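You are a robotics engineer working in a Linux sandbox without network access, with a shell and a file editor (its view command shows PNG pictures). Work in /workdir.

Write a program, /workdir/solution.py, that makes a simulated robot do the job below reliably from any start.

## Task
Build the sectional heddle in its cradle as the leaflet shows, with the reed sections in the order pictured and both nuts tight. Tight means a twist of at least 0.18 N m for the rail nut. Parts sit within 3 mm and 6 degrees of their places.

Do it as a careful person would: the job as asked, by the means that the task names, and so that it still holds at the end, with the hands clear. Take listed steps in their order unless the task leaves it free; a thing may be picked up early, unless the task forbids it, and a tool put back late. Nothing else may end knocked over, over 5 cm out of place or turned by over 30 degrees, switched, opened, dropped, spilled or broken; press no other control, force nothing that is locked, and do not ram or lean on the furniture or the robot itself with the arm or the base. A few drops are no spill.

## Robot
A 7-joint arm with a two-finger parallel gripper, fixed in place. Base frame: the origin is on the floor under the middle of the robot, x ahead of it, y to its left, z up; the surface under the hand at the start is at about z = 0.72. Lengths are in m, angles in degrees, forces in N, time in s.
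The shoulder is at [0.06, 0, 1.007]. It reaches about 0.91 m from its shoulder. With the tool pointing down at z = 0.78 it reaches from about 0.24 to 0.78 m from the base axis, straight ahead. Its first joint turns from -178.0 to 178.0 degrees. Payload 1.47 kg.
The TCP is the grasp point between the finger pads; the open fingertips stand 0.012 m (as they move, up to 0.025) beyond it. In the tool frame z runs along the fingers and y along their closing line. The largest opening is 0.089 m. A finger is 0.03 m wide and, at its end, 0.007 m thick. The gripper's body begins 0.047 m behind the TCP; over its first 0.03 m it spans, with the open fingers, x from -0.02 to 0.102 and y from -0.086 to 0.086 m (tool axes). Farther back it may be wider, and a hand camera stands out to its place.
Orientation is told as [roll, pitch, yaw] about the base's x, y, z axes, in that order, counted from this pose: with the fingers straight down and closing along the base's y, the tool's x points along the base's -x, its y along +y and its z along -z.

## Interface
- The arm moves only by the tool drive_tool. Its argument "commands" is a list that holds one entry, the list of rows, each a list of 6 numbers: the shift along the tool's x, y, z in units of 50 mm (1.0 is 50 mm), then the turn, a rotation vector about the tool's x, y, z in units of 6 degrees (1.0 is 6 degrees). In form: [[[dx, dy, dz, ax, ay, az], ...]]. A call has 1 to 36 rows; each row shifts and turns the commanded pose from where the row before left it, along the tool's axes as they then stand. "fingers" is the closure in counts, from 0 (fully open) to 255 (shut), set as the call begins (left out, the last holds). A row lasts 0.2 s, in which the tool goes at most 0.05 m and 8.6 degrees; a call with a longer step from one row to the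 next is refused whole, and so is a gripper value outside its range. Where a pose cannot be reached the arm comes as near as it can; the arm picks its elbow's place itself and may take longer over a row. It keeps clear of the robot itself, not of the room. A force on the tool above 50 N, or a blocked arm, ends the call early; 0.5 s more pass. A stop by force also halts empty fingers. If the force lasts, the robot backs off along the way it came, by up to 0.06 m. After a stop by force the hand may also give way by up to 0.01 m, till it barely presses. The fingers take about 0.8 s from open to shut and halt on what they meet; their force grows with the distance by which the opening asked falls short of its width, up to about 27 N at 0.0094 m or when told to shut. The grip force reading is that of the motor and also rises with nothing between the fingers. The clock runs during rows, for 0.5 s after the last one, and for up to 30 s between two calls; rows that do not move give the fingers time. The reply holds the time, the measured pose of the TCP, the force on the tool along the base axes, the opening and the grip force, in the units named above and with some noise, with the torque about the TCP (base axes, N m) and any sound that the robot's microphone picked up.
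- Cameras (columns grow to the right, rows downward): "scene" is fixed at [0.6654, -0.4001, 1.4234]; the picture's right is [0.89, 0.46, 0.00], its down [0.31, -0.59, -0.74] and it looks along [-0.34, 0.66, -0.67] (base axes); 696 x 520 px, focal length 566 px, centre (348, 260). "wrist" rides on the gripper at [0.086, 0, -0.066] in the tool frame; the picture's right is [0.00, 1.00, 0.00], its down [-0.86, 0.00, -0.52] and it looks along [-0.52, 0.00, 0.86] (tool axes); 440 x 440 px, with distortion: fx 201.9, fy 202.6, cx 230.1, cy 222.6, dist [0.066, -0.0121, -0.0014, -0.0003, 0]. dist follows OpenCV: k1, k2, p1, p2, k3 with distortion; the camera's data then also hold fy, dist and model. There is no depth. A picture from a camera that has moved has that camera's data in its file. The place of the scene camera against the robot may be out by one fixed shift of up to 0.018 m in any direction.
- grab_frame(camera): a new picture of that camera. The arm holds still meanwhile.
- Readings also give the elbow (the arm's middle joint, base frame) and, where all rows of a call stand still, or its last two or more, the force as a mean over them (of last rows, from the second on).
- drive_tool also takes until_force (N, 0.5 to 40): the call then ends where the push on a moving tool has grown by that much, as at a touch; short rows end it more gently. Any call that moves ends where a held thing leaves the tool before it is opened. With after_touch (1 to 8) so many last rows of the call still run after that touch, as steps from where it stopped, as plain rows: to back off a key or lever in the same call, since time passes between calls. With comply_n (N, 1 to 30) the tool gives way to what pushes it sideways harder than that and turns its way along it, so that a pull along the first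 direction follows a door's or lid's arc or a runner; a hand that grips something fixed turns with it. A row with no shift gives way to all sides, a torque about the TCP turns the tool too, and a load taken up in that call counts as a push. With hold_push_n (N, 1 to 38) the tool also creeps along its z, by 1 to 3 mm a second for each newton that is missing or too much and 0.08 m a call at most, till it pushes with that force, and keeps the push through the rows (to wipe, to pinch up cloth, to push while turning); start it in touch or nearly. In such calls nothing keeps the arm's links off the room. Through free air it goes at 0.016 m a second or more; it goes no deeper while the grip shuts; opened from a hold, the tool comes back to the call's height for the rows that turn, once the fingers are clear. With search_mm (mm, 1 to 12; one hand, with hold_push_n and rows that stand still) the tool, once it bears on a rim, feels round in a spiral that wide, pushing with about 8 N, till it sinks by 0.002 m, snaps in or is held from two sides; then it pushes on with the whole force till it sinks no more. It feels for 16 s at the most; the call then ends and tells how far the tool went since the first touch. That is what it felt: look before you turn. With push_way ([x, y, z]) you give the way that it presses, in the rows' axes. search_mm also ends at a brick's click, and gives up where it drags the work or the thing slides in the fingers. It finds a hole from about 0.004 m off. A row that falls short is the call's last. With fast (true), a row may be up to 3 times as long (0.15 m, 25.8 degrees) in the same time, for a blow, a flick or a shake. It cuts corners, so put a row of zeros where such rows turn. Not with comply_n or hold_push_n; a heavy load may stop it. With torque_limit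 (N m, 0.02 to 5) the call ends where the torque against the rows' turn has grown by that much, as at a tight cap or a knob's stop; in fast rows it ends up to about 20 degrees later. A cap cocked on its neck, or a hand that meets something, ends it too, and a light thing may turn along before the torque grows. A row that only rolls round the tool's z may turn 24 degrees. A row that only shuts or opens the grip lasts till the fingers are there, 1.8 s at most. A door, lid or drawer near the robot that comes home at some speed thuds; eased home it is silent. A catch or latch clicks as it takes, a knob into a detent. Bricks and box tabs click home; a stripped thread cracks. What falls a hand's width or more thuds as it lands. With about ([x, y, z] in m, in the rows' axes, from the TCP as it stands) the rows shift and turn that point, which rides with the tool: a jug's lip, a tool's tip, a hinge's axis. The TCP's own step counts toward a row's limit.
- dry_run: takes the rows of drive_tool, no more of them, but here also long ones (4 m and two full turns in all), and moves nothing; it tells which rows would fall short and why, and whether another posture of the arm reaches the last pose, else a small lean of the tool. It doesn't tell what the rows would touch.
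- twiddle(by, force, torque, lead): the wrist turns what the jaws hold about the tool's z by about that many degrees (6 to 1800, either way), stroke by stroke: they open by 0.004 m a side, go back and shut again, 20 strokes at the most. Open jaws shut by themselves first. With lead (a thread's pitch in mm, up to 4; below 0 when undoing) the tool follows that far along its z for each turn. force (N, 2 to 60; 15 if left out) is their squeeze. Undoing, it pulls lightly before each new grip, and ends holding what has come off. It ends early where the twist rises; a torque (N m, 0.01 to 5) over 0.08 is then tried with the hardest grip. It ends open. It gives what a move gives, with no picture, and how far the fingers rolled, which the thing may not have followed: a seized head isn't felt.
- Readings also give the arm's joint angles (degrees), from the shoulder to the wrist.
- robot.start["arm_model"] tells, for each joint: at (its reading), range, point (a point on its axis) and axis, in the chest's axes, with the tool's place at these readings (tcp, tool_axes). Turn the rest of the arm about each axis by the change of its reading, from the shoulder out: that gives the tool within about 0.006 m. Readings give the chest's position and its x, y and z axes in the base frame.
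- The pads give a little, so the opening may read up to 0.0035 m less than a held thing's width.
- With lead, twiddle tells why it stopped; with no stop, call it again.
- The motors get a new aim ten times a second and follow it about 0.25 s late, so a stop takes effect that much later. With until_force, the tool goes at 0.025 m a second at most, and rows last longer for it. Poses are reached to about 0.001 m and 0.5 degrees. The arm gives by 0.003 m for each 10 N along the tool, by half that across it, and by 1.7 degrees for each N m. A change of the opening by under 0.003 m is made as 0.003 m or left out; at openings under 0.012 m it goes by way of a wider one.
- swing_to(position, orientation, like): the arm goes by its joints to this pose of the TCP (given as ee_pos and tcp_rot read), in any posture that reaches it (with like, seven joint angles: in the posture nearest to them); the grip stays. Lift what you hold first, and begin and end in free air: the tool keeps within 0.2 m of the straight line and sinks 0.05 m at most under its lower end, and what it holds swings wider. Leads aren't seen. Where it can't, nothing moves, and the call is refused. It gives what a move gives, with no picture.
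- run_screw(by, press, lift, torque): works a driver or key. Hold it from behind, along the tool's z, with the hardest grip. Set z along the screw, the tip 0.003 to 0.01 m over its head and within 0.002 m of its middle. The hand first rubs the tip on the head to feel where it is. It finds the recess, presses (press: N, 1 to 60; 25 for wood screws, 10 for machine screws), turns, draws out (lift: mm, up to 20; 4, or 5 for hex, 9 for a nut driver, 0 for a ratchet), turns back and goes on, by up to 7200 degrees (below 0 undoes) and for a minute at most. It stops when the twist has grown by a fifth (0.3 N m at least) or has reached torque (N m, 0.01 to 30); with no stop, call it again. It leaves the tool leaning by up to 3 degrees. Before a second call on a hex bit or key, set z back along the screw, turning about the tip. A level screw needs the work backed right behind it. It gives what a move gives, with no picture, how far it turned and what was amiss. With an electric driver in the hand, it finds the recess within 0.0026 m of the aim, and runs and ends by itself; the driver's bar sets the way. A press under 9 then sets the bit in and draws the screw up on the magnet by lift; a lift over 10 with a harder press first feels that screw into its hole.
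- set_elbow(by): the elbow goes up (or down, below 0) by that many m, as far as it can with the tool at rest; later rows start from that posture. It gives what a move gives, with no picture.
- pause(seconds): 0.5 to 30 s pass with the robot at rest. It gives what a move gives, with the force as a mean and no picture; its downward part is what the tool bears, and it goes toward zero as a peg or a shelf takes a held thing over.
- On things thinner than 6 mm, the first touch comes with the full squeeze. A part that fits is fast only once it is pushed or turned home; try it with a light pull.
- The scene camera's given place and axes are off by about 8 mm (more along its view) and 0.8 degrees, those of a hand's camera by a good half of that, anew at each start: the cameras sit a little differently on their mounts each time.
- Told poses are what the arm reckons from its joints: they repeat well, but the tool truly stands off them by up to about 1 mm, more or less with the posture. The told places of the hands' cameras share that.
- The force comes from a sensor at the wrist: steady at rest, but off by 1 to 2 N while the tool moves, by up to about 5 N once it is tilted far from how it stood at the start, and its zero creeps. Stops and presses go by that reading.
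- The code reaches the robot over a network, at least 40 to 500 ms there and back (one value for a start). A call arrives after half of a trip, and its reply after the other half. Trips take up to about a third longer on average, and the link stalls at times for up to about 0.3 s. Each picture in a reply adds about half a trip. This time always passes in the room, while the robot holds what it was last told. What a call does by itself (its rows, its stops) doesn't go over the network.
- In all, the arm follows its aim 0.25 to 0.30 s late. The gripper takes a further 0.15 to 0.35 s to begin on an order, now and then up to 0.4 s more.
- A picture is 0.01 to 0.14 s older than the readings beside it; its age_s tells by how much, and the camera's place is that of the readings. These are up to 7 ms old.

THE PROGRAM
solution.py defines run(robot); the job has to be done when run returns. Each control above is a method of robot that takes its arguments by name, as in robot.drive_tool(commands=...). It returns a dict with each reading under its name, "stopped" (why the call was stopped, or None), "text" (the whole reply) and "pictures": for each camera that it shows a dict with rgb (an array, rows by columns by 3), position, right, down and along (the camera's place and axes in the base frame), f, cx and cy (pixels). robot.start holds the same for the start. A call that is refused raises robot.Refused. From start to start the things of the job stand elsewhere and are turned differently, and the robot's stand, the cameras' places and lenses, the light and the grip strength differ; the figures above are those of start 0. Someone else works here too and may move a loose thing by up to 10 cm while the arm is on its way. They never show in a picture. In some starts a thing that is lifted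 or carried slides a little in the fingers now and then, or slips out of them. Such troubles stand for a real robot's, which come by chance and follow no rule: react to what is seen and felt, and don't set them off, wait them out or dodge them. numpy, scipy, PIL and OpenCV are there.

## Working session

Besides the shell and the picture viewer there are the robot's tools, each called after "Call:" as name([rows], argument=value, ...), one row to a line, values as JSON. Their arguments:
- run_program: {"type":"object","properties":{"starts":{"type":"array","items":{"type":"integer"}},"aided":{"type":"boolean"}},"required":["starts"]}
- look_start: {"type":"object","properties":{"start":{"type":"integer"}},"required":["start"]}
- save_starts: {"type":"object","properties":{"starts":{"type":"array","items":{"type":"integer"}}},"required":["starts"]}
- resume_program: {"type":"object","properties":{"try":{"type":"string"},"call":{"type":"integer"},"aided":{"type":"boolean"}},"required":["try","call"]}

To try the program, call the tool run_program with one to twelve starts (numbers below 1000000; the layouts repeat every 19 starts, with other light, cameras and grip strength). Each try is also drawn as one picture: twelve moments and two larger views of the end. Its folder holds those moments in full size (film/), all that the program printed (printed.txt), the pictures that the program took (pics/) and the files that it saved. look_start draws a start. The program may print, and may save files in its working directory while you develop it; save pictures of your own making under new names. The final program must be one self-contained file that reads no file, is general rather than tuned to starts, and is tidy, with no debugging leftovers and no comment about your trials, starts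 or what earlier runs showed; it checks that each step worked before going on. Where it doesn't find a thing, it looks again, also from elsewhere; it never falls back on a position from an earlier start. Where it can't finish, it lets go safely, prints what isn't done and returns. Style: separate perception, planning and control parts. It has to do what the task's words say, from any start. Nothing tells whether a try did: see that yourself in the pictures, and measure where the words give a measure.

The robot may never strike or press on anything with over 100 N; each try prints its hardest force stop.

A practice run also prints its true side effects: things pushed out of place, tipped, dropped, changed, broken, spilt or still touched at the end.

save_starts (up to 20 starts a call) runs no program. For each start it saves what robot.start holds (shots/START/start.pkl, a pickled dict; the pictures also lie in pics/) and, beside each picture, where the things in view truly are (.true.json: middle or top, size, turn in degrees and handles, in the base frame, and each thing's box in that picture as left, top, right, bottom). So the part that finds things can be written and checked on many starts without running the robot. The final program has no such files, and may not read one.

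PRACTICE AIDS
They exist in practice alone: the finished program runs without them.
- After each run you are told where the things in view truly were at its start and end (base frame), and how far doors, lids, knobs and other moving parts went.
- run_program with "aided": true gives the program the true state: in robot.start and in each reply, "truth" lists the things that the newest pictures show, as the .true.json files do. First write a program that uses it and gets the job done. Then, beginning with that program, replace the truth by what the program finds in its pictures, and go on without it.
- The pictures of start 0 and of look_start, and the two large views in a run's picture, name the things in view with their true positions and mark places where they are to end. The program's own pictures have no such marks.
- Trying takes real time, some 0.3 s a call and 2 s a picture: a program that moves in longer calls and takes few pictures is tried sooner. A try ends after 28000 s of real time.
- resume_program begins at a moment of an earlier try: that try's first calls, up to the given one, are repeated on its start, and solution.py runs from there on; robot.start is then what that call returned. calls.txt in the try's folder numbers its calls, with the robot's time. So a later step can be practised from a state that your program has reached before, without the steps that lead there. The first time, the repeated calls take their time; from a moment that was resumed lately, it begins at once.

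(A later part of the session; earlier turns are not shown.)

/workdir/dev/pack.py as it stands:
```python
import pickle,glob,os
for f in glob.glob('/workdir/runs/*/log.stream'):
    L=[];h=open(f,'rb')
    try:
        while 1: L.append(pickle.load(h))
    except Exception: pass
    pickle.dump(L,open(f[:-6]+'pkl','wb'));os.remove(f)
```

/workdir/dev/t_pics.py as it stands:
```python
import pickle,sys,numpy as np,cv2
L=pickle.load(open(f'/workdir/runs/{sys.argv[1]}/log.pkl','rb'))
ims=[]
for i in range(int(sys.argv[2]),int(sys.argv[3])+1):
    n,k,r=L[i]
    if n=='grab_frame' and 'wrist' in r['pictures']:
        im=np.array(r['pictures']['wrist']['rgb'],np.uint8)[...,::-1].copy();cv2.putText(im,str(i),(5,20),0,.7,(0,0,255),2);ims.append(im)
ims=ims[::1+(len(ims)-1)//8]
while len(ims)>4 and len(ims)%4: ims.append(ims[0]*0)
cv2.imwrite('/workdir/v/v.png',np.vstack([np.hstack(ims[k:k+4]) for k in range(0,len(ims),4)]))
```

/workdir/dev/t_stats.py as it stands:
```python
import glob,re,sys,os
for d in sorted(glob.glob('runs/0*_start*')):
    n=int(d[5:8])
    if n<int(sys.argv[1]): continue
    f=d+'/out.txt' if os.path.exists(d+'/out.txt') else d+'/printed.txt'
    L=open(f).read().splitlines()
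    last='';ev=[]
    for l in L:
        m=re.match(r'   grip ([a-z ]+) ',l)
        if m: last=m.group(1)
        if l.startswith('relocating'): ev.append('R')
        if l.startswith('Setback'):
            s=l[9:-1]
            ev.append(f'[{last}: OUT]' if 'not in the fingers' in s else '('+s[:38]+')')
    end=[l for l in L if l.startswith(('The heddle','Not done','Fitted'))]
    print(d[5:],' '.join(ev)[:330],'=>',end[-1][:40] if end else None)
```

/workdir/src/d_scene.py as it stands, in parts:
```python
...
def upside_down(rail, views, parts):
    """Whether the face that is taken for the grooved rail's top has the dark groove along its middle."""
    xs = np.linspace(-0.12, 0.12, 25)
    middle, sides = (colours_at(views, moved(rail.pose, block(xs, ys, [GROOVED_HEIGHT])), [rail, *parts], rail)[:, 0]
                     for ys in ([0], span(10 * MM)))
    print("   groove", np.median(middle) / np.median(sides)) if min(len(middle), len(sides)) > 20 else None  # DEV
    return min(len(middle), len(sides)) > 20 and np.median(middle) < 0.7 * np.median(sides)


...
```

```bash
cd /workdir && python3 dev/pack.py; for s in 0 3 5; do echo == $s; grep "RAIL\|groove \|stopped\|unwind\|closed\|SLID" runs/042_start$s/out.txt | sed 's/stopped in row.*F=/ F=/' | cut -c1-150 ; done; tail -30 runs/042_start9/out.txt | grep -v "^ *[~^]" | cut -c1-200 | head -12
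```

```text
== 0
   groove 1.0072041435153403
   closed 0.026 [ 0.6   0.71 -0.15  0.06  0.1   0.14]
   [52] drive_tool stopped:  F=[-0.8, 0.3, -1.5]
RAIL [  -2.43 -134.61   -0.64   -0.53   -0.04   11.2 ] 1 0.9674916964924203 57
   closed 0.026 [ 0.42 -0.79 -0.34 -0.03 -0.26 -0.03]
   [70] drive_tool stopped:  F=[-0.8, 0.4, -0.6]
   [72] drive_tool stopped:  F=[-1.4, 0.0, 0.1]
   groove 0.9918303976184101
RAIL [ 32.07 -83.36  13.    90.     0.45   0.45] 90 0.8702839208170985 107
   closed 0.022 [ 0.16  0.15 -0.15  0.2  -0.15  0.07]
   [120] drive_tool stopped:  F=[-1.0, 0.3, 0.5]
   [122] drive_tool stopped:  F=[-0.7, 0.0, 0.4]
   groove 0.523819530210598
RAIL [ 31.8  -94.67  21.07 179.87   0.66  -0.03] 179 0.9606399858938356 155
   closed 0.026 [-0.58 -0.31 -0.18 -0.14 -0.11 -0.47]
   [168] drive_tool stopped:  F=[-1.0, 0.6, 0.4]
   [170] drive_tool stopped:  F=[-1.2, 0.1, 0.1]
RAIL [ 29.75 -83.18  13.    90.     0.14   0.14] 90 0.9535570502117255 204
   closed 0.022 [-0.83 -0.14  0.51  0.17 -0.19 -0.13]
   [217] drive_tool stopped:  F=[-0.9, 0.7, 0.0]
   [219] drive_tool stopped:  F=[-0.8, 0.1, 0.1]
   groove 0.9978089798609462
RAIL [ 31.   -94.24  -0.63  -0.1    0.02   0.47] 1 0.9525934683292443 252
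== 3
   groove 1.010552671758072
   closed 0.0258 [-0.25  0.52  0.31  0.37  0.19  0.03]
   [51] drive_tool stopped:  F=[-0.3, -0.3, -2.0]
RAIL [ 45.55 -99.91  -0.85   0.03   0.78 173.88] 1 0.9363841251640606 56
   closed 0.0258 [ 0.2  -0.16 -0.31 -0.13  0.02  0.19]
   [70] drive_tool stopped:  F=[-0.3, -0.3, 0.2]
   [72] drive_tool stopped:  F=[-0.7, -0.2, 1.0]
   groove 1.0085860169787504
RAIL [ -29.13 -134.77   13.      0.17  127.2   127.2 ] 90 0.8571189266028589 107
   closed 0.022 [-0.49 -0.26  0.13  0.25 -0.04 -0.05]
   [121] drive_tool stopped:  F=[-0.3, -0.2, 0.8]
   [123] drive_tool stopped:  F=[-0.5, -0.7, 1.0]
   groove 0.5762567335185868
RAIL [ -29.95 -123.92   21.78  179.82    0.05    0.13] 180 0.9653877425037563 158
   closed 0.0258 [-0.13  0.16 -0.05  0.17  0.15 -0.29]
   [170] drive_tool stopped:  F=[0.4, -0.3, 1.3]
   [172] drive_tool stopped:  F=[0.0, -1.1, 1.0]
RAIL [ -30.04 -112.09   13.     90.      0.07    0.07] 90 0.9419249578947397 206
   closed 0.022 [ 0.31 -0.28  0.1  -0.29  0.06 -0.1 ]
   [219] drive_tool stopped:  F=[0.9, -0.7, 0.8]
   [221] drive_tool stopped:  F=[-0.6, -1.2, 2.5]
   groove 1.0026741453241361
RAIL [ -30.19 -125.91   -0.41   -0.05    0.5   179.42] 0 0.9653073743058878 256
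== 5
   groove 0.9855333644637134
   closed 0.0255 [-0.18  0.25 -0.12 -0.01 -0.08  0.23]
   [41] drive_tool stopped:  F=[-0.1, -0.2, -0.1]
   closed 0.026 [-0.39 -0.21  0.69  0.03  0.26  0.14]
   [62] drive_tool stopped:  F=[0.0, 0.2, -1.9]
   [72] drive_tool stopped:  F=[0.3, 0.1, -1.8]
RAIL [ -23.26 -109.39   -0.74   -0.01    0.66  171.03] 1 0.9427456213690201 77
   closed 0.026 [0.13 0.45 0.12 0.28 0.16 0.06]
   [90] drive_tool stopped:  F=[0.5, 0.1, 1.5]
   [92] drive_tool stopped:  F=[0.8, 0.2, 0.5]
RAIL [ -28.49 -112.84   13.     90.      0.17    0.17] 90 0.8372583769863585 124
   closed 0.022 [-0.06  0.39 -0.12  0.   -0.16 -0.03]
   [136] drive_tool stopped:  F=[0.5, -0.3, 0.9]
   [138] drive_tool stopped:  F=[0.5, 0.0, 0.2]
   groove 0.5344374732382782
RAIL [ -28.03 -122.74   21.11  179.76   -0.15    0.18] 179 0.9739836636778644 170
   closed 0.026 [-0.24 -0.86  0.52  0.3  -0.21  0.14]
   [185] drive_tool stopped:  F=[0.5, -0.5, 0.8]
RAIL [ -29.34 -112.82   13.     90.     -0.15   -0.15] 90 0.8689861170616515 218
   closed 0.022 [-0.3   0.04  0.09 -0.06 -0.1  -0.06]
   [230] drive_tool stopped:  F=[0.5, 0.0, 0.3]
   [232] drive_tool stopped:  F=[0.2, -0.2, -0.1]
   groove 0.9844407110326996
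RAIL [ -28.37 -124.28   -0.68   -0.08    0.36  179.57] 1 0.9722823794987342 264
   hold [0. 0. 0.]  [-0.07  0.89  0.92] [0.21 0.15 0.02 0.17 0.05 0.07]
   [35] drive_tool stopped: stopped in row 8: the held thing left the tool; the commanded pose is now the measured one F=[0.1, 0.0, -0.1]
Traceback (most recent call last):
  File "solution.py", line 2540, in run
    with contextlib.redirect_stdout(out): _run(rec)
  File "solution.py", line 2500, in run
    b.fill(B.seats()[0])
  File "solution.py", line 2442, in fill
    return self.carry_out(step)
  File "solution.py", line 2409, in carry_out
    self.handler.pick(plan.part, plan.grip)
  File "solution.py", line 2164, in pick
```

```bash
cd /workdir && sed -i 's/np.median(middle) < 0.7 \* np.median(sides)/np.median(middle) < 0.78 * np.median(sides)/' src/d_scene.py && cp -r src src_v8 && python3 dev/build.py rec
```

```text
2526 lines
```

Call:
run_program(starts=[98,99,120,121,122,123,124,125])

```text
start 98: the program ran to its end; ended at 947 s after 421 calls; force stops 0; side effects: none; picture: runs/043_start98/film.png
truly, at the start (base frame, m): studded rail middle [0.539, 0.079, 0.789], turned -87.0 degrees; blue reed section middle [0.475, 0.385, 0.775], turned -90.0 degrees; white reed section middle [0.55, -0.145, 0.775], turned -90.0 degrees; yellow reed section middle [0.325, 0.385, 0.775], turned -90.0 degrees; yellow reed section middle [0.4, -0.145, 0.775], turned -90.0 degrees; white reed section middle [0.55, 0.385, 0.775], turned -90.0 degrees; blue reed section middle [0.325, -0.145, 0.775], turned -90.0 degrees; end post middle [0.49, 0.49, 0.759], turned -90.0 degrees; end post middle [0.49, -0.25, 0.759], turned -90.0 degrees; grooved rail middle [0.36, 0.074, 0.731],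 turned -96.0 degrees; rail nut middle [0.579, 0.464, 0.726], turned -127.0 degrees; rail nut middle [0.389, -0.227, 0.726], turned 135.0 degrees; red reed section middle [0.475, -0.145, 0.775], turned -90.0 degrees; heddle cradle middle [0.46, 0.12, 0.73], turned -90.0 degrees; sectional heddle leaflet middle [0.704, 0.12, 0.853], turned -90.0 degrees; red reed section middle [0.4, 0.385, 0.775], turned -90.0 degrees
truly, at the end (base frame, m): studded rail middle [0.46, 0.12, 0.797], turned -90.0 degrees; blue reed section middle [0.46, 0.235, 0.791], turned -90.0 degrees; white reed section middle [0.46, 0.051, 0.791], turned -90.0 degrees; yellow reed section middle [0.46, 0.143, 0.791], turned -90.0 degrees; yellow reed section middle [0.46, 0.097, 0.791], turned -90.0 degrees; white reed section middle [0.46, 0.189, 0.791], turned -90.0 degrees; blue reed section middle [0.46, 0.005, 0.791], turned -90.0 degrees; end post middle [0.46, 0.274, 0.793], turned -97.0 degrees; end post middle [0.459, -0.034, 0.793], turned -90.0 degrees; grooved rail middle [0.459, 0.119, 0.843], turned -90.0 degrees; rail nut middle [0.461, 0.274, 0.86], turned -134.0 degrees; rail nut middle [0.46, -0.034, 0.86], turned 139.0 degrees; red reed section middle [0.4, 0.385, 0.775], turned -90.0 degrees; heddle cradle middle [0.46, 0.12, 0.73], turned -90.0 degrees; sectional heddle leaflet middle [0.704, 0.12, 0.853], turned -90.0 degrees; red reed section middle [0.475, -0.145, 0.775], turned -90.0 degrees
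The heddle is built and tight.
cpu 59 calls 422 peak MB 220

start 99: the program ran to its end; ended at 1028 s after 375 calls; force stops 0; side effects: none; picture: runs/043_start99/film.png
truly, at the start (base frame, m): studded rail middle [0.464, 0.371, 0.789], turned -44.0 degrees; blue reed section middle [0.205, 0.537, 0.775], turned -45.0 degrees; white reed section middle [0.633, 0.216, 0.775], turned -45.0 degrees; yellow reed section middle [0.099, 0.431, 0.775], turned -45.0 degrees; yellow reed section middle [0.527, 0.11, 0.775], turned -45.0 degrees; white reed section middle [0.258, 0.591, 0.775], turned -45.0 degrees; blue reed section middle [0.474, 0.057, 0.775], turned -45.0 degrees; end post middle [0.141, 0.622, 0.759], turned -45.0 degrees; end post middle [0.665, 0.099, 0.759], turned -45.0 degrees; grooved rail middle [0.24, 0.271, 0.731], turned 124.0 degrees; rail nut middle [0.271, 0.53, 0.726], turned 144.0 degrees; rail nut middle [0.517, 0.011, 0.726], turned -70.0 degrees; red reed section middle [0.152, 0.484, 0.775], turned -45.0 degrees; heddle cradle middle [0.382, 0.34, 0.73], turned -45.0 degrees
truly, at the end (base frame, m): studded rail middle [0.382, 0.34, 0.797], turned -45.0 degrees; blue reed section middle [0.301, 0.421, 0.791], turned -45.0 degrees; white reed section middle [0.431, 0.291, 0.791], turned -45.0 degrees; yellow reed section middle [0.366, 0.356, 0.791], turned -45.0 degrees; yellow reed section middle [0.398, 0.323, 0.791], turned -45.0 degrees; white reed section middle [0.333, 0.389, 0.791], turned -45.0 degrees; blue reed section middle [0.463, 0.258, 0.791], turned 135.0 degrees; end post middle [0.274, 0.449, 0.793], turned -43.0 degrees; end post middle [0.491, 0.231, 0.793], turned -45.0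 degrees; grooved rail middle [0.383, 0.34, 0.843], turned 135.0 degrees; rail nut middle [0.273, 0.448, 0.86], turned 136.0 degrees; rail nut middle [0.491, 0.231, 0.86], turned -83.0 degrees; red reed section middle [0.152, 0.484, 0.775], turned -45.0 degrees; heddle cradle middle [0.382, 0.34, 0.73], turned -45.0 degrees; sectional heddle leaflet middle [0.554, 0.512, 0.853], turned -45.0 degrees; red reed section middle [0.58, 0.163, 0.775], turned -45.0 degrees
The heddle is built and tight.
cpu 53 calls 376 peak MB 220

start 120: the program ran to its end; ended at 908 s after 382 calls; force stops 0; side effects: none; picture: runs/043_start120/film.png
truly, at the start (base frame, m): studded rail middle [0.529, 0.128, 0.789], turned -89.0 degrees; blue reed section middle [0.475, 0.385, 0.775], turned -90.0 degrees; white reed section middle [0.55, -0.145, 0.775], turned -90.0 degrees; yellow reed section middle [0.325, 0.385, 0.775], turned -90.0 degrees; yellow reed section middle [0.4, -0.145, 0.775], turned -90.0 degrees; white reed section middle [0.55, 0.385, 0.775], turned -90.0 degrees; blue reed section middle [0.325, -0.145, 0.775], turned -90.0 degrees; end post middle [0.49, 0.49, 0.759], turned -90.0 degrees; end post middle [0.49, -0.25, 0.759], turned -90.0 degrees; grooved rail middle [0.376, 0.152, 0.731], turned -90.0 degrees; rail nut middle [0.396, 0.447, 0.726], turned -88.0 degrees; rail nut middle [0.326, -0.227, 0.726], turned 24.0 degrees; heddle cradle middle [0.46, 0.12, 0.73], turned -90.0 degrees; sectional heddle leaflet middle [0.704, 0.12, 0.853], turned -90.0 degrees; red reed section middle [0.4, 0.385, 0.775], turned -90.0 degrees; red reed section middle [0.475, -0.145, 0.775], turned -90.0 degrees
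truly, at the end (base frame, m): studded rail middle [0.46, 0.12, 0.797], turned -90.0 degrees; blue reed section middle [0.46, 0.235, 0.791], turned -90.0 degrees; white reed section middle [0.46, 0.051, 0.791], turned -90.0 degrees; yellow reed section middle [0.46, 0.143, 0.791], turned -90.0 degrees; yellow reed section middle [0.46, 0.097, 0.791], turned -90.0 degrees; white reed section middle [0.46, 0.189, 0.791], turned -90.0 degrees; blue reed section middle [0.459, 0.005, 0.791], turned 90.0 degrees; end post middle [0.46, 0.274, 0.793], turned -90.0 degrees; end post middle [0.459, -0.034, 0.793], turned -90.0 degrees; grooved rail middle [0.459, 0.12, 0.843], turned -90.0 degrees; rail nut middle [0.461, 0.274, 0.86], turned -130.0 degrees; rail nut middle [0.459, -0.034, 0.86], turned 29.0 degrees; red reed section middle [0.4, 0.385, 0.775], turned -90.0 degrees; heddle cradle middle [0.46, 0.12, 0.73], turned -90.0 degrees; sectional heddle leaflet middle [0.704, 0.12, 0.853], turned -90.0 degrees; red reed section middle [0.475, -0.145, 0.775], turned -90.0 degrees
The heddle is built and tight.
cpu 52 calls 383 peak MB 220

start 121: the program ran to its end; ended at 1209 s after 448 calls; force stops 0; side effects: none; picture: runs/043_start121/film.png
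truly, at the start (base frame, m): studded rail middle [0.505, 0.338, 0.789], turned -49.0 degrees; blue reed section middle [0.24, 0.502, 0.775], turned -45.0 degrees; white reed section middle [0.668, 0.181, 0.775], turned -45.0 degrees; yellow reed section middle [0.134, 0.396, 0.775], turned -45.0 degrees; yellow reed section middle [0.562, 0.074, 0.775], turned -45.0 degrees; white reed section middle [0.293, 0.555, 0.775], turned -45.0 degrees; blue reed section middle [0.509, 0.021, 0.775], turned -45.0 degrees; end post middle [0.177, 0.587, 0.759], turned -45.0 degrees; end post middle [0.7, 0.064, 0.759], turned -45.0 degrees; grooved rail middle [0.301, 0.205, 0.731], turned -51.0 degrees; rail nut middle [0.362, 0.249, 0.726], turned -122.0 degrees; rail nut middle [0.723, -0.004, 0.726], turned 64.0 degrees; red reed section middle [0.187, 0.449, 0.775], turned -45.0 degrees; heddle cradle middle [0.417, 0.304, 0.73], turned -45.0 degrees
truly, at the end (base frame, m): studded rail middle [0.417, 0.304, 0.797], turned -45.0 degrees; blue reed section middle [0.336, 0.386, 0.791], turned -46.0 degrees; white reed section middle [0.466, 0.255, 0.791], turned -45.0 degrees; yellow reed section middle [0.401, 0.321, 0.791], turned -45.0 degrees; yellow reed section middle [0.433, 0.288, 0.791], turned -45.0 degrees; white reed section middle [0.369, 0.353, 0.791], turned -45.0 degrees; blue reed section middle [0.498, 0.223, 0.791], turned -45.0 degrees; end post middle [0.309, 0.414, 0.793], turned -42.0 degrees; end post middle [0.526, 0.194, 0.793], turned -46.0 degrees; grooved rail middle [0.417, 0.304, 0.843], turned -45.0 degrees; rail nut middle [0.309, 0.413, 0.86], turned 176.0 degrees; rail nut middle [0.526, 0.195, 0.86], turned -13.0 degrees;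 red reed section middle [0.187, 0.449, 0.775], turned -45.0 degrees; heddle cradle middle [0.417, 0.304, 0.73], turned -45.0 degrees; sectional heddle leaflet middle [0.589, 0.477, 0.853], turned -45.0 degrees; red reed section middle [0.615, 0.128, 0.775], turned -45.0 degrees
The heddle is built and tight.
cpu 53 calls 449 peak MB 220

start 122: the program ran to its end; ended at 1043 s after 406 calls; force stops 0; side effects: none; picture: runs/043_start122/film.png
truly, at the start (base frame, m): studded rail middle [0.54, -0.086, 0.789], turned -87.0 degrees; blue reed section middle [0.475, 0.185, 0.775], turned -90.0 degrees; white reed section middle [0.55, -0.345, 0.775], turned -90.0 degrees; yellow reed section middle [0.325, 0.185, 0.775], turned -90.0 degrees; yellow reed section middle [0.4, -0.345, 0.775], turned -90.0 degrees; white reed section middle [0.55, 0.185, 0.775], turned -90.0 degrees; blue reed section middle [0.325, -0.345, 0.775], turned -90.0 degrees; end post middle [0.49, 0.29, 0.759], turned -90.0 degrees; end post middle [0.49, -0.45, 0.759], turned -90.0 degrees; grooved rail middle [0.31, -0.11, 0.731], turned -86.0 degrees; rail nut middle [0.34, 0.267, 0.726], turned -160.0 degrees; rail nut middle [0.486, -0.51, 0.726], turned -72.0 degrees; red reed section middle [0.475, -0.345, 0.775], turned -90.0 degrees; heddle cradle middle [0.46, -0.08, 0.73], turned -90.0 degrees; sectional heddle leaflet middle [0.704, -0.08, 0.853], turned -90.0 degrees
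truly, at the end (base frame, m): studded rail middle [0.46, -0.08, 0.797], turned -90.0 degrees; blue reed section middle [0.46, 0.035, 0.791], turned -90.0 degrees; white reed section middle [0.46, -0.149, 0.791], turned -90.0 degrees; yellow reed section middle [0.46, -0.057, 0.791], turned -90.0 degrees; yellow reed section middle [0.46, -0.103, 0.791], turned -90.0 degrees; white reed section middle [0.46, -0.011, 0.791], turned -90.0 degrees; blue reed section middle [0.46, -0.195, 0.791], turned -90.0 degrees; end post middle [0.461, 0.074, 0.793], turned -91.0 degrees; end post middle [0.459, -0.234, 0.793], turned -97.0 degrees; grooved rail middle [0.46, -0.08, 0.843], turned -90.0 degrees; rail nut middle [0.46, 0.074, 0.86], turned -167.0 degrees; rail nut middle [0.46, -0.234, 0.86], turned -77.0 degrees; red reed section middle [0.4, 0.185, 0.775], turned -90.0 degrees; heddle cradle middle [0.46, -0.08, 0.73], turned -90.0 degrees; sectional heddle leaflet middle [0.704, -0.08, 0.853], turned -90.0 degrees; red reed section middle [0.475, -0.345, 0.775], turned -90.0 degrees
The heddle is built and tight.
cpu 51 calls 407 peak MB 220

start 123: the program ran to its end; ended at 938 s after 375 calls; force stops 0; side effects: none; picture: runs/043_start123/film.png
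truly, at the start (base frame, m): studded rail middle [0.412, 0.502, 0.789], turned -41.0 degrees; blue reed section middle [0.17, 0.643, 0.775], turned -45.0 degrees; white reed section middle [0.598, 0.322, 0.775], turned -45.0 degrees; yellow reed section middle [0.064, 0.537, 0.775], turned -45.0 degrees; yellow reed section middle [0.491, 0.216, 0.775], turned -45.0 degrees; white reed section middle [0.223, 0.697, 0.775], turned -45.0 degrees; blue reed section middle [0.438, 0.163, 0.775], turned -45.0 degrees; end post middle [0.106, 0.728, 0.759], turned -45.0 degrees; end post middle [0.629, 0.205, 0.759], turned -45.0 degrees; grooved rail middle [0.273, 0.395, 0.731], turned -39.0 degrees; rail nut middle [0.223, 0.352, 0.726], turned -18.0 degrees; rail nut middle [0.575, 0.105, 0.726], turned 15.0 degrees; red reed section middle [0.117, 0.59, 0.775], turned -45.0 degrees; heddle cradle middle [0.346, 0.445, 0.73], turned -45.0 degrees
truly, at the end (base frame, m): studded rail middle [0.347, 0.446, 0.797], turned -45.0 degrees; blue reed section middle [0.265, 0.527, 0.791], turned -45.0 degrees; white reed section middle [0.395, 0.397, 0.791], turned -45.0 degrees; yellow reed section middle [0.33, 0.462, 0.791], turned -45.0 degrees; yellow reed section middle [0.363, 0.43, 0.791], turned -45.0 degrees; white reed section middle [0.298, 0.495, 0.791], turned -45.0 degrees; blue reed section middle [0.428, 0.365, 0.791], turned -45.0 degrees; end post middle [0.238, 0.555, 0.793], turned -45.0 degrees; end post middle [0.456, 0.337, 0.793], turned -42.0 degrees; grooved rail middle [0.347, 0.446, 0.843], turned -45.0 degrees; rail nut middle [0.238, 0.555, 0.86], turned -26.0 degrees; rail nut middle [0.456, 0.337, 0.86], turned 1.0 degrees; red reed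 section middle [0.117, 0.59, 0.775], turned -45.0 degrees; heddle cradle middle [0.347, 0.445, 0.73], turned -45.0 degrees; sectional heddle leaflet middle [0.524, 0.608, 0.853], turned -45.0 degrees; red reed section middle [0.544, 0.269, 0.775], turned -45.0 degrees
The heddle is built and tight.
cpu 52 calls 376 peak MB 220

start 124: the program ran to its end; ended at 935 s after 365 calls; force stops 0; side effects: none; picture: runs/043_start124/film.png
truly, at the start (base frame, m): studded rail middle [0.42, 0.506, 0.789], turned -44.0 degrees; blue reed section middle [0.205, 0.608, 0.775], turned -45.0 degrees; white reed section middle [0.633, 0.287, 0.775], turned -45.0 degrees; yellow reed section middle [0.099, 0.502, 0.775], turned -45.0 degrees; yellow reed section middle [0.527, 0.181, 0.775], turned -45.0 degrees; white reed section middle [0.258, 0.661, 0.775], turned -45.0 degrees; blue reed section middle [0.474, 0.127, 0.775], turned -45.0 degrees; end post middle [0.141, 0.693, 0.759], turned -45.0 degrees; end post middle [0.665, 0.17, 0.759], turned -45.0 degrees; grooved rail middle [0.307, 0.36, 0.731], turned -40.0 degrees; rail nut middle [0.032, 0.586, 0.726], turned -126.0 degrees; rail nut middle [0.701, 0.151, 0.726], turned 42.0 degrees; heddle cradle middle [0.382, 0.41, 0.73], turned -45.0 degrees; red reed section middle [0.58, 0.234, 0.775], turned -45.0 degrees; sectional heddle leaflet middle [0.554, 0.583, 0.853], turned -45.0 degrees; red reed section middle [0.152, 0.555, 0.775], turned -45.0 degrees
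truly, at the end (base frame, m): studded rail middle [0.382, 0.41, 0.797], turned -45.0 degrees; blue reed section middle [0.3, 0.492, 0.791], turned -45.0 degrees; white reed section middle [0.431, 0.362, 0.791], turned -45.0 degrees; yellow reed section middle [0.365, 0.427, 0.791], turned -45.0 degrees; yellow reed section middle [0.398, 0.394, 0.791], turned -45.0 degrees; white reed section middle [0.333, 0.459, 0.791], turned -45.0 degrees; blue reed section middle [0.463, 0.329, 0.791], turned 135.0 degrees; end post middle [0.273, 0.519, 0.793], turned -45.0 degrees; end post middle [0.491, 0.302, 0.793], turned -46.0 degrees; grooved rail middle [0.382, 0.41, 0.843], turned 135.0 degrees; rail nut middle [0.272, 0.519, 0.86], turned -134.0 degrees; rail nut middle [0.491, 0.302, 0.86], turned 48.0 degrees; red reed section middle [0.152, 0.555, 0.775], turned -45.0 degrees; heddle cradle middle [0.382, 0.41, 0.73], turned -45.0 degrees; sectional heddle leaflet middle [0.554, 0.583, 0.853], turned -45.0 degrees; red reed section middle [0.58, 0.234, 0.775], turned -45.0 degrees
The heddle is built and tight.
cpu 51 calls 366 peak MB 220

start 125: the program ran to its end; ended at 1105 s after 413 calls; force stops 0; side effects: none; picture: runs/043_start125/film.png
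truly, at the start (base frame, m): studded rail middle [0.321, 0.534, 0.789], turned -43.0 degrees; blue reed section middle [0.099, 0.644, 0.775], turned -45.0 degrees; white reed section middle [0.527, 0.322, 0.775], turned -45.0 degrees; yellow reed section middle [-0.007, 0.537, 0.775], turned -45.0 degrees; yellow reed section middle [0.421, 0.216, 0.775], turned -45.0 degrees; white reed section middle [0.152, 0.697, 0.775], turned -45.0 degrees; blue reed section middle [0.368, 0.163, 0.775], turned -45.0 degrees; end post middle [0.035, 0.728, 0.759], turned -45.0 degrees; end post middle [0.559, 0.205, 0.759], turned -45.0 degrees; grooved rail middle [0.213, 0.328, 0.731], turned -43.0 degrees; rail nut middle [0.026, 0.463, 0.726], turned -138.0 degrees; rail nut middle [0.508, 0.131, 0.726], turned -134.0 degrees; heddle cradle middle [0.276, 0.446, 0.73], turned -45.0 degrees; sectional heddle leaflet middle [0.44, 0.622, 0.853], turned -46.0 degrees; red reed section middle [0.474, 0.269, 0.775], turned -45.0 degrees; red reed section middle [0.046, 0.59, 0.775], turned -45.0 degrees
truly, at the end (base frame, m): studded rail middle [0.275, 0.446, 0.797], turned -45.0 degrees; blue reed section middle [0.194, 0.527, 0.791], turned -45.0 degrees; white reed section middle [0.324, 0.397, 0.791], turned -45.0 degrees; yellow reed section middle [0.259, 0.462, 0.791], turned -45.0 degrees; yellow reed section middle [0.292, 0.429, 0.791], turned -45.0 degrees; white reed section middle [0.227, 0.494, 0.791], turned -45.0 degrees; blue reed section middle [0.357, 0.364, 0.791], turned -45.0 degrees; end post middle [0.167, 0.555, 0.793], turned -44.0 degrees; end post middle [0.385, 0.337, 0.793], turned -45.0 degrees; grooved rail middle [0.276, 0.446, 0.843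], turned -45.0 degrees; rail nut middle [0.166, 0.554, 0.86], turned -147.0 degrees; red reed section middle [0.046, 0.59, 0.775], turned -45.0 degrees; heddle cradle middle [0.276, 0.446, 0.73], turned -45.0 degrees; sectional heddle leaflet middle [0.44, 0.622, 0.853], turned -46.0 degrees; red reed section middle [0.474, 0.269, 0.775], turned -45.0 degrees
Setback: the part is not in the fingers. | The heddle is built and tight.
cpu 61 calls 414 peak MB 220
```

```bash
cd /workdir && python3 dev/pack.py; python3 dev/t_stats.py 43; python3 dev/t_pics.py 043_start125 400 413; grep -n "twiddle\|nut at\|shows\|Setback" runs/043_start125/out.txt | tail -30 | cut -c1-170
```

```text
043_start120  => The heddle is built and tight.
043_start121  => The heddle is built and tight.
043_start122  => The heddle is built and tight.
043_start123  => The heddle is built and tight.
043_start124  => The heddle is built and tight.
043_start125 [grooved rail: OUT] => The heddle is built and tight.
043_start98  => The heddle is built and tight.
043_start99  => The heddle is built and tight.
155:   shows white reed 0.88 [-0.37 -0.51 -0.02  0.05 -0.02 -0.06] 
178:   shows blue reed 0.79 [ 0.08 -0.96  0.   -0.13  0.03  0.18] 
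195:   shows post 0.88 [0.26 0.45 0.05 0.2  0.16 0.  ] 
212:   shows post 0.8 [0.28 0.74 0.03 0.53 0.07 0.  ] 
221:Setback: the part is not in the fingers.
261:   shows grooved rail 0.96 [ 0.4   0.41 -0.02 -0.12  0.02  0.05] 
280:   twiddle 1120.0 7
282:   nut at [-0.4  -0.52  2.11 -0.01 -0.03 -0.  ] [ -0.3   -1.05   2.75  -1.78  -0.34 140.03]
283:   twiddle 890.0 6
286:   nut at [-0.46 -1.24 -0.51 -0.   -0.02 -0.  ] [  0.54  -2.     2.07   0.39   0.84 149.69]
289:   shows nut 0.96 [-0.32 -0.92  0.    0.36 -0.13  0.  ] 
306:   twiddle 1140.0 7
308:   nut at [ 0.22 -0.3   2.1  -0.04 -0.05 -0.  ] [  0.23  -1.91   1.31  -0.83  -0.29 119.18]
309:   twiddle 900.0 6
311:   nut at [ 1.21 -0.01 -0.51  0.02  0.02  0.  ] [  1.84  -0.86   1.67  -0.07   0.91 118.48]
314:   shows nut 1.0 [ 0.89 -0.81  0.08 -0.56 -0.02 -0.  ] 
317:   shows studded rail 0.79 [ 1.   -1.93 -0.06 -1.27  0.07  0.11] 
318:   shows blue reed 0.72 [ 0.09 -0.09 -0.07 -0.13  0.01 -0.11] 
319:   shows white reed 0.59 [-0.57  0.75  0.11  0.05 -0.13  0.11] 
320:   shows white reed 0.58 [1.01 0.26 0.04 0.26 0.15 0.04] wide
321:   shows yellow reed 0.71 [ 1.07 -0.67 -0.07  0.27  0.14  0.09] 
322:   shows yellow reed 0.63 [ 0.83 -0.56  0.03  0.45  0.11 -0.08] 
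323:   shows yellow reed 0.72 [ 0.17 -0.76  0.06  0.85 -0.01  0.05] wide
324:   shows white reed 0.56 [-0.58  0.1   0.02  0.09 -0.02  0.34] 
325:   shows white reed 0.49 [ 0.5  -0.78 -0.04  0.16  0.17  0.17] wide
326:   shows blue reed 0.62 [ 0.6  -0.84 -0.    0.74  0.07 -0.  ] 
327:   shows blue reed 0.55 [ 1.01 -0.84 -0.02  0.76  0.15  0.06] wide
328:   shows post 0.98 [ 0.91 -0.84 -0.    0.61  0.05 -0.  ] 
329:   shows post 0.96 [ 1.   -0.87 -0.01  0.63  0.   -0.  ] 
330:   shows grooved rail 0.99 [ 1.02 -0.11 -0.6   0.04 -0.15 -0.13] 
```

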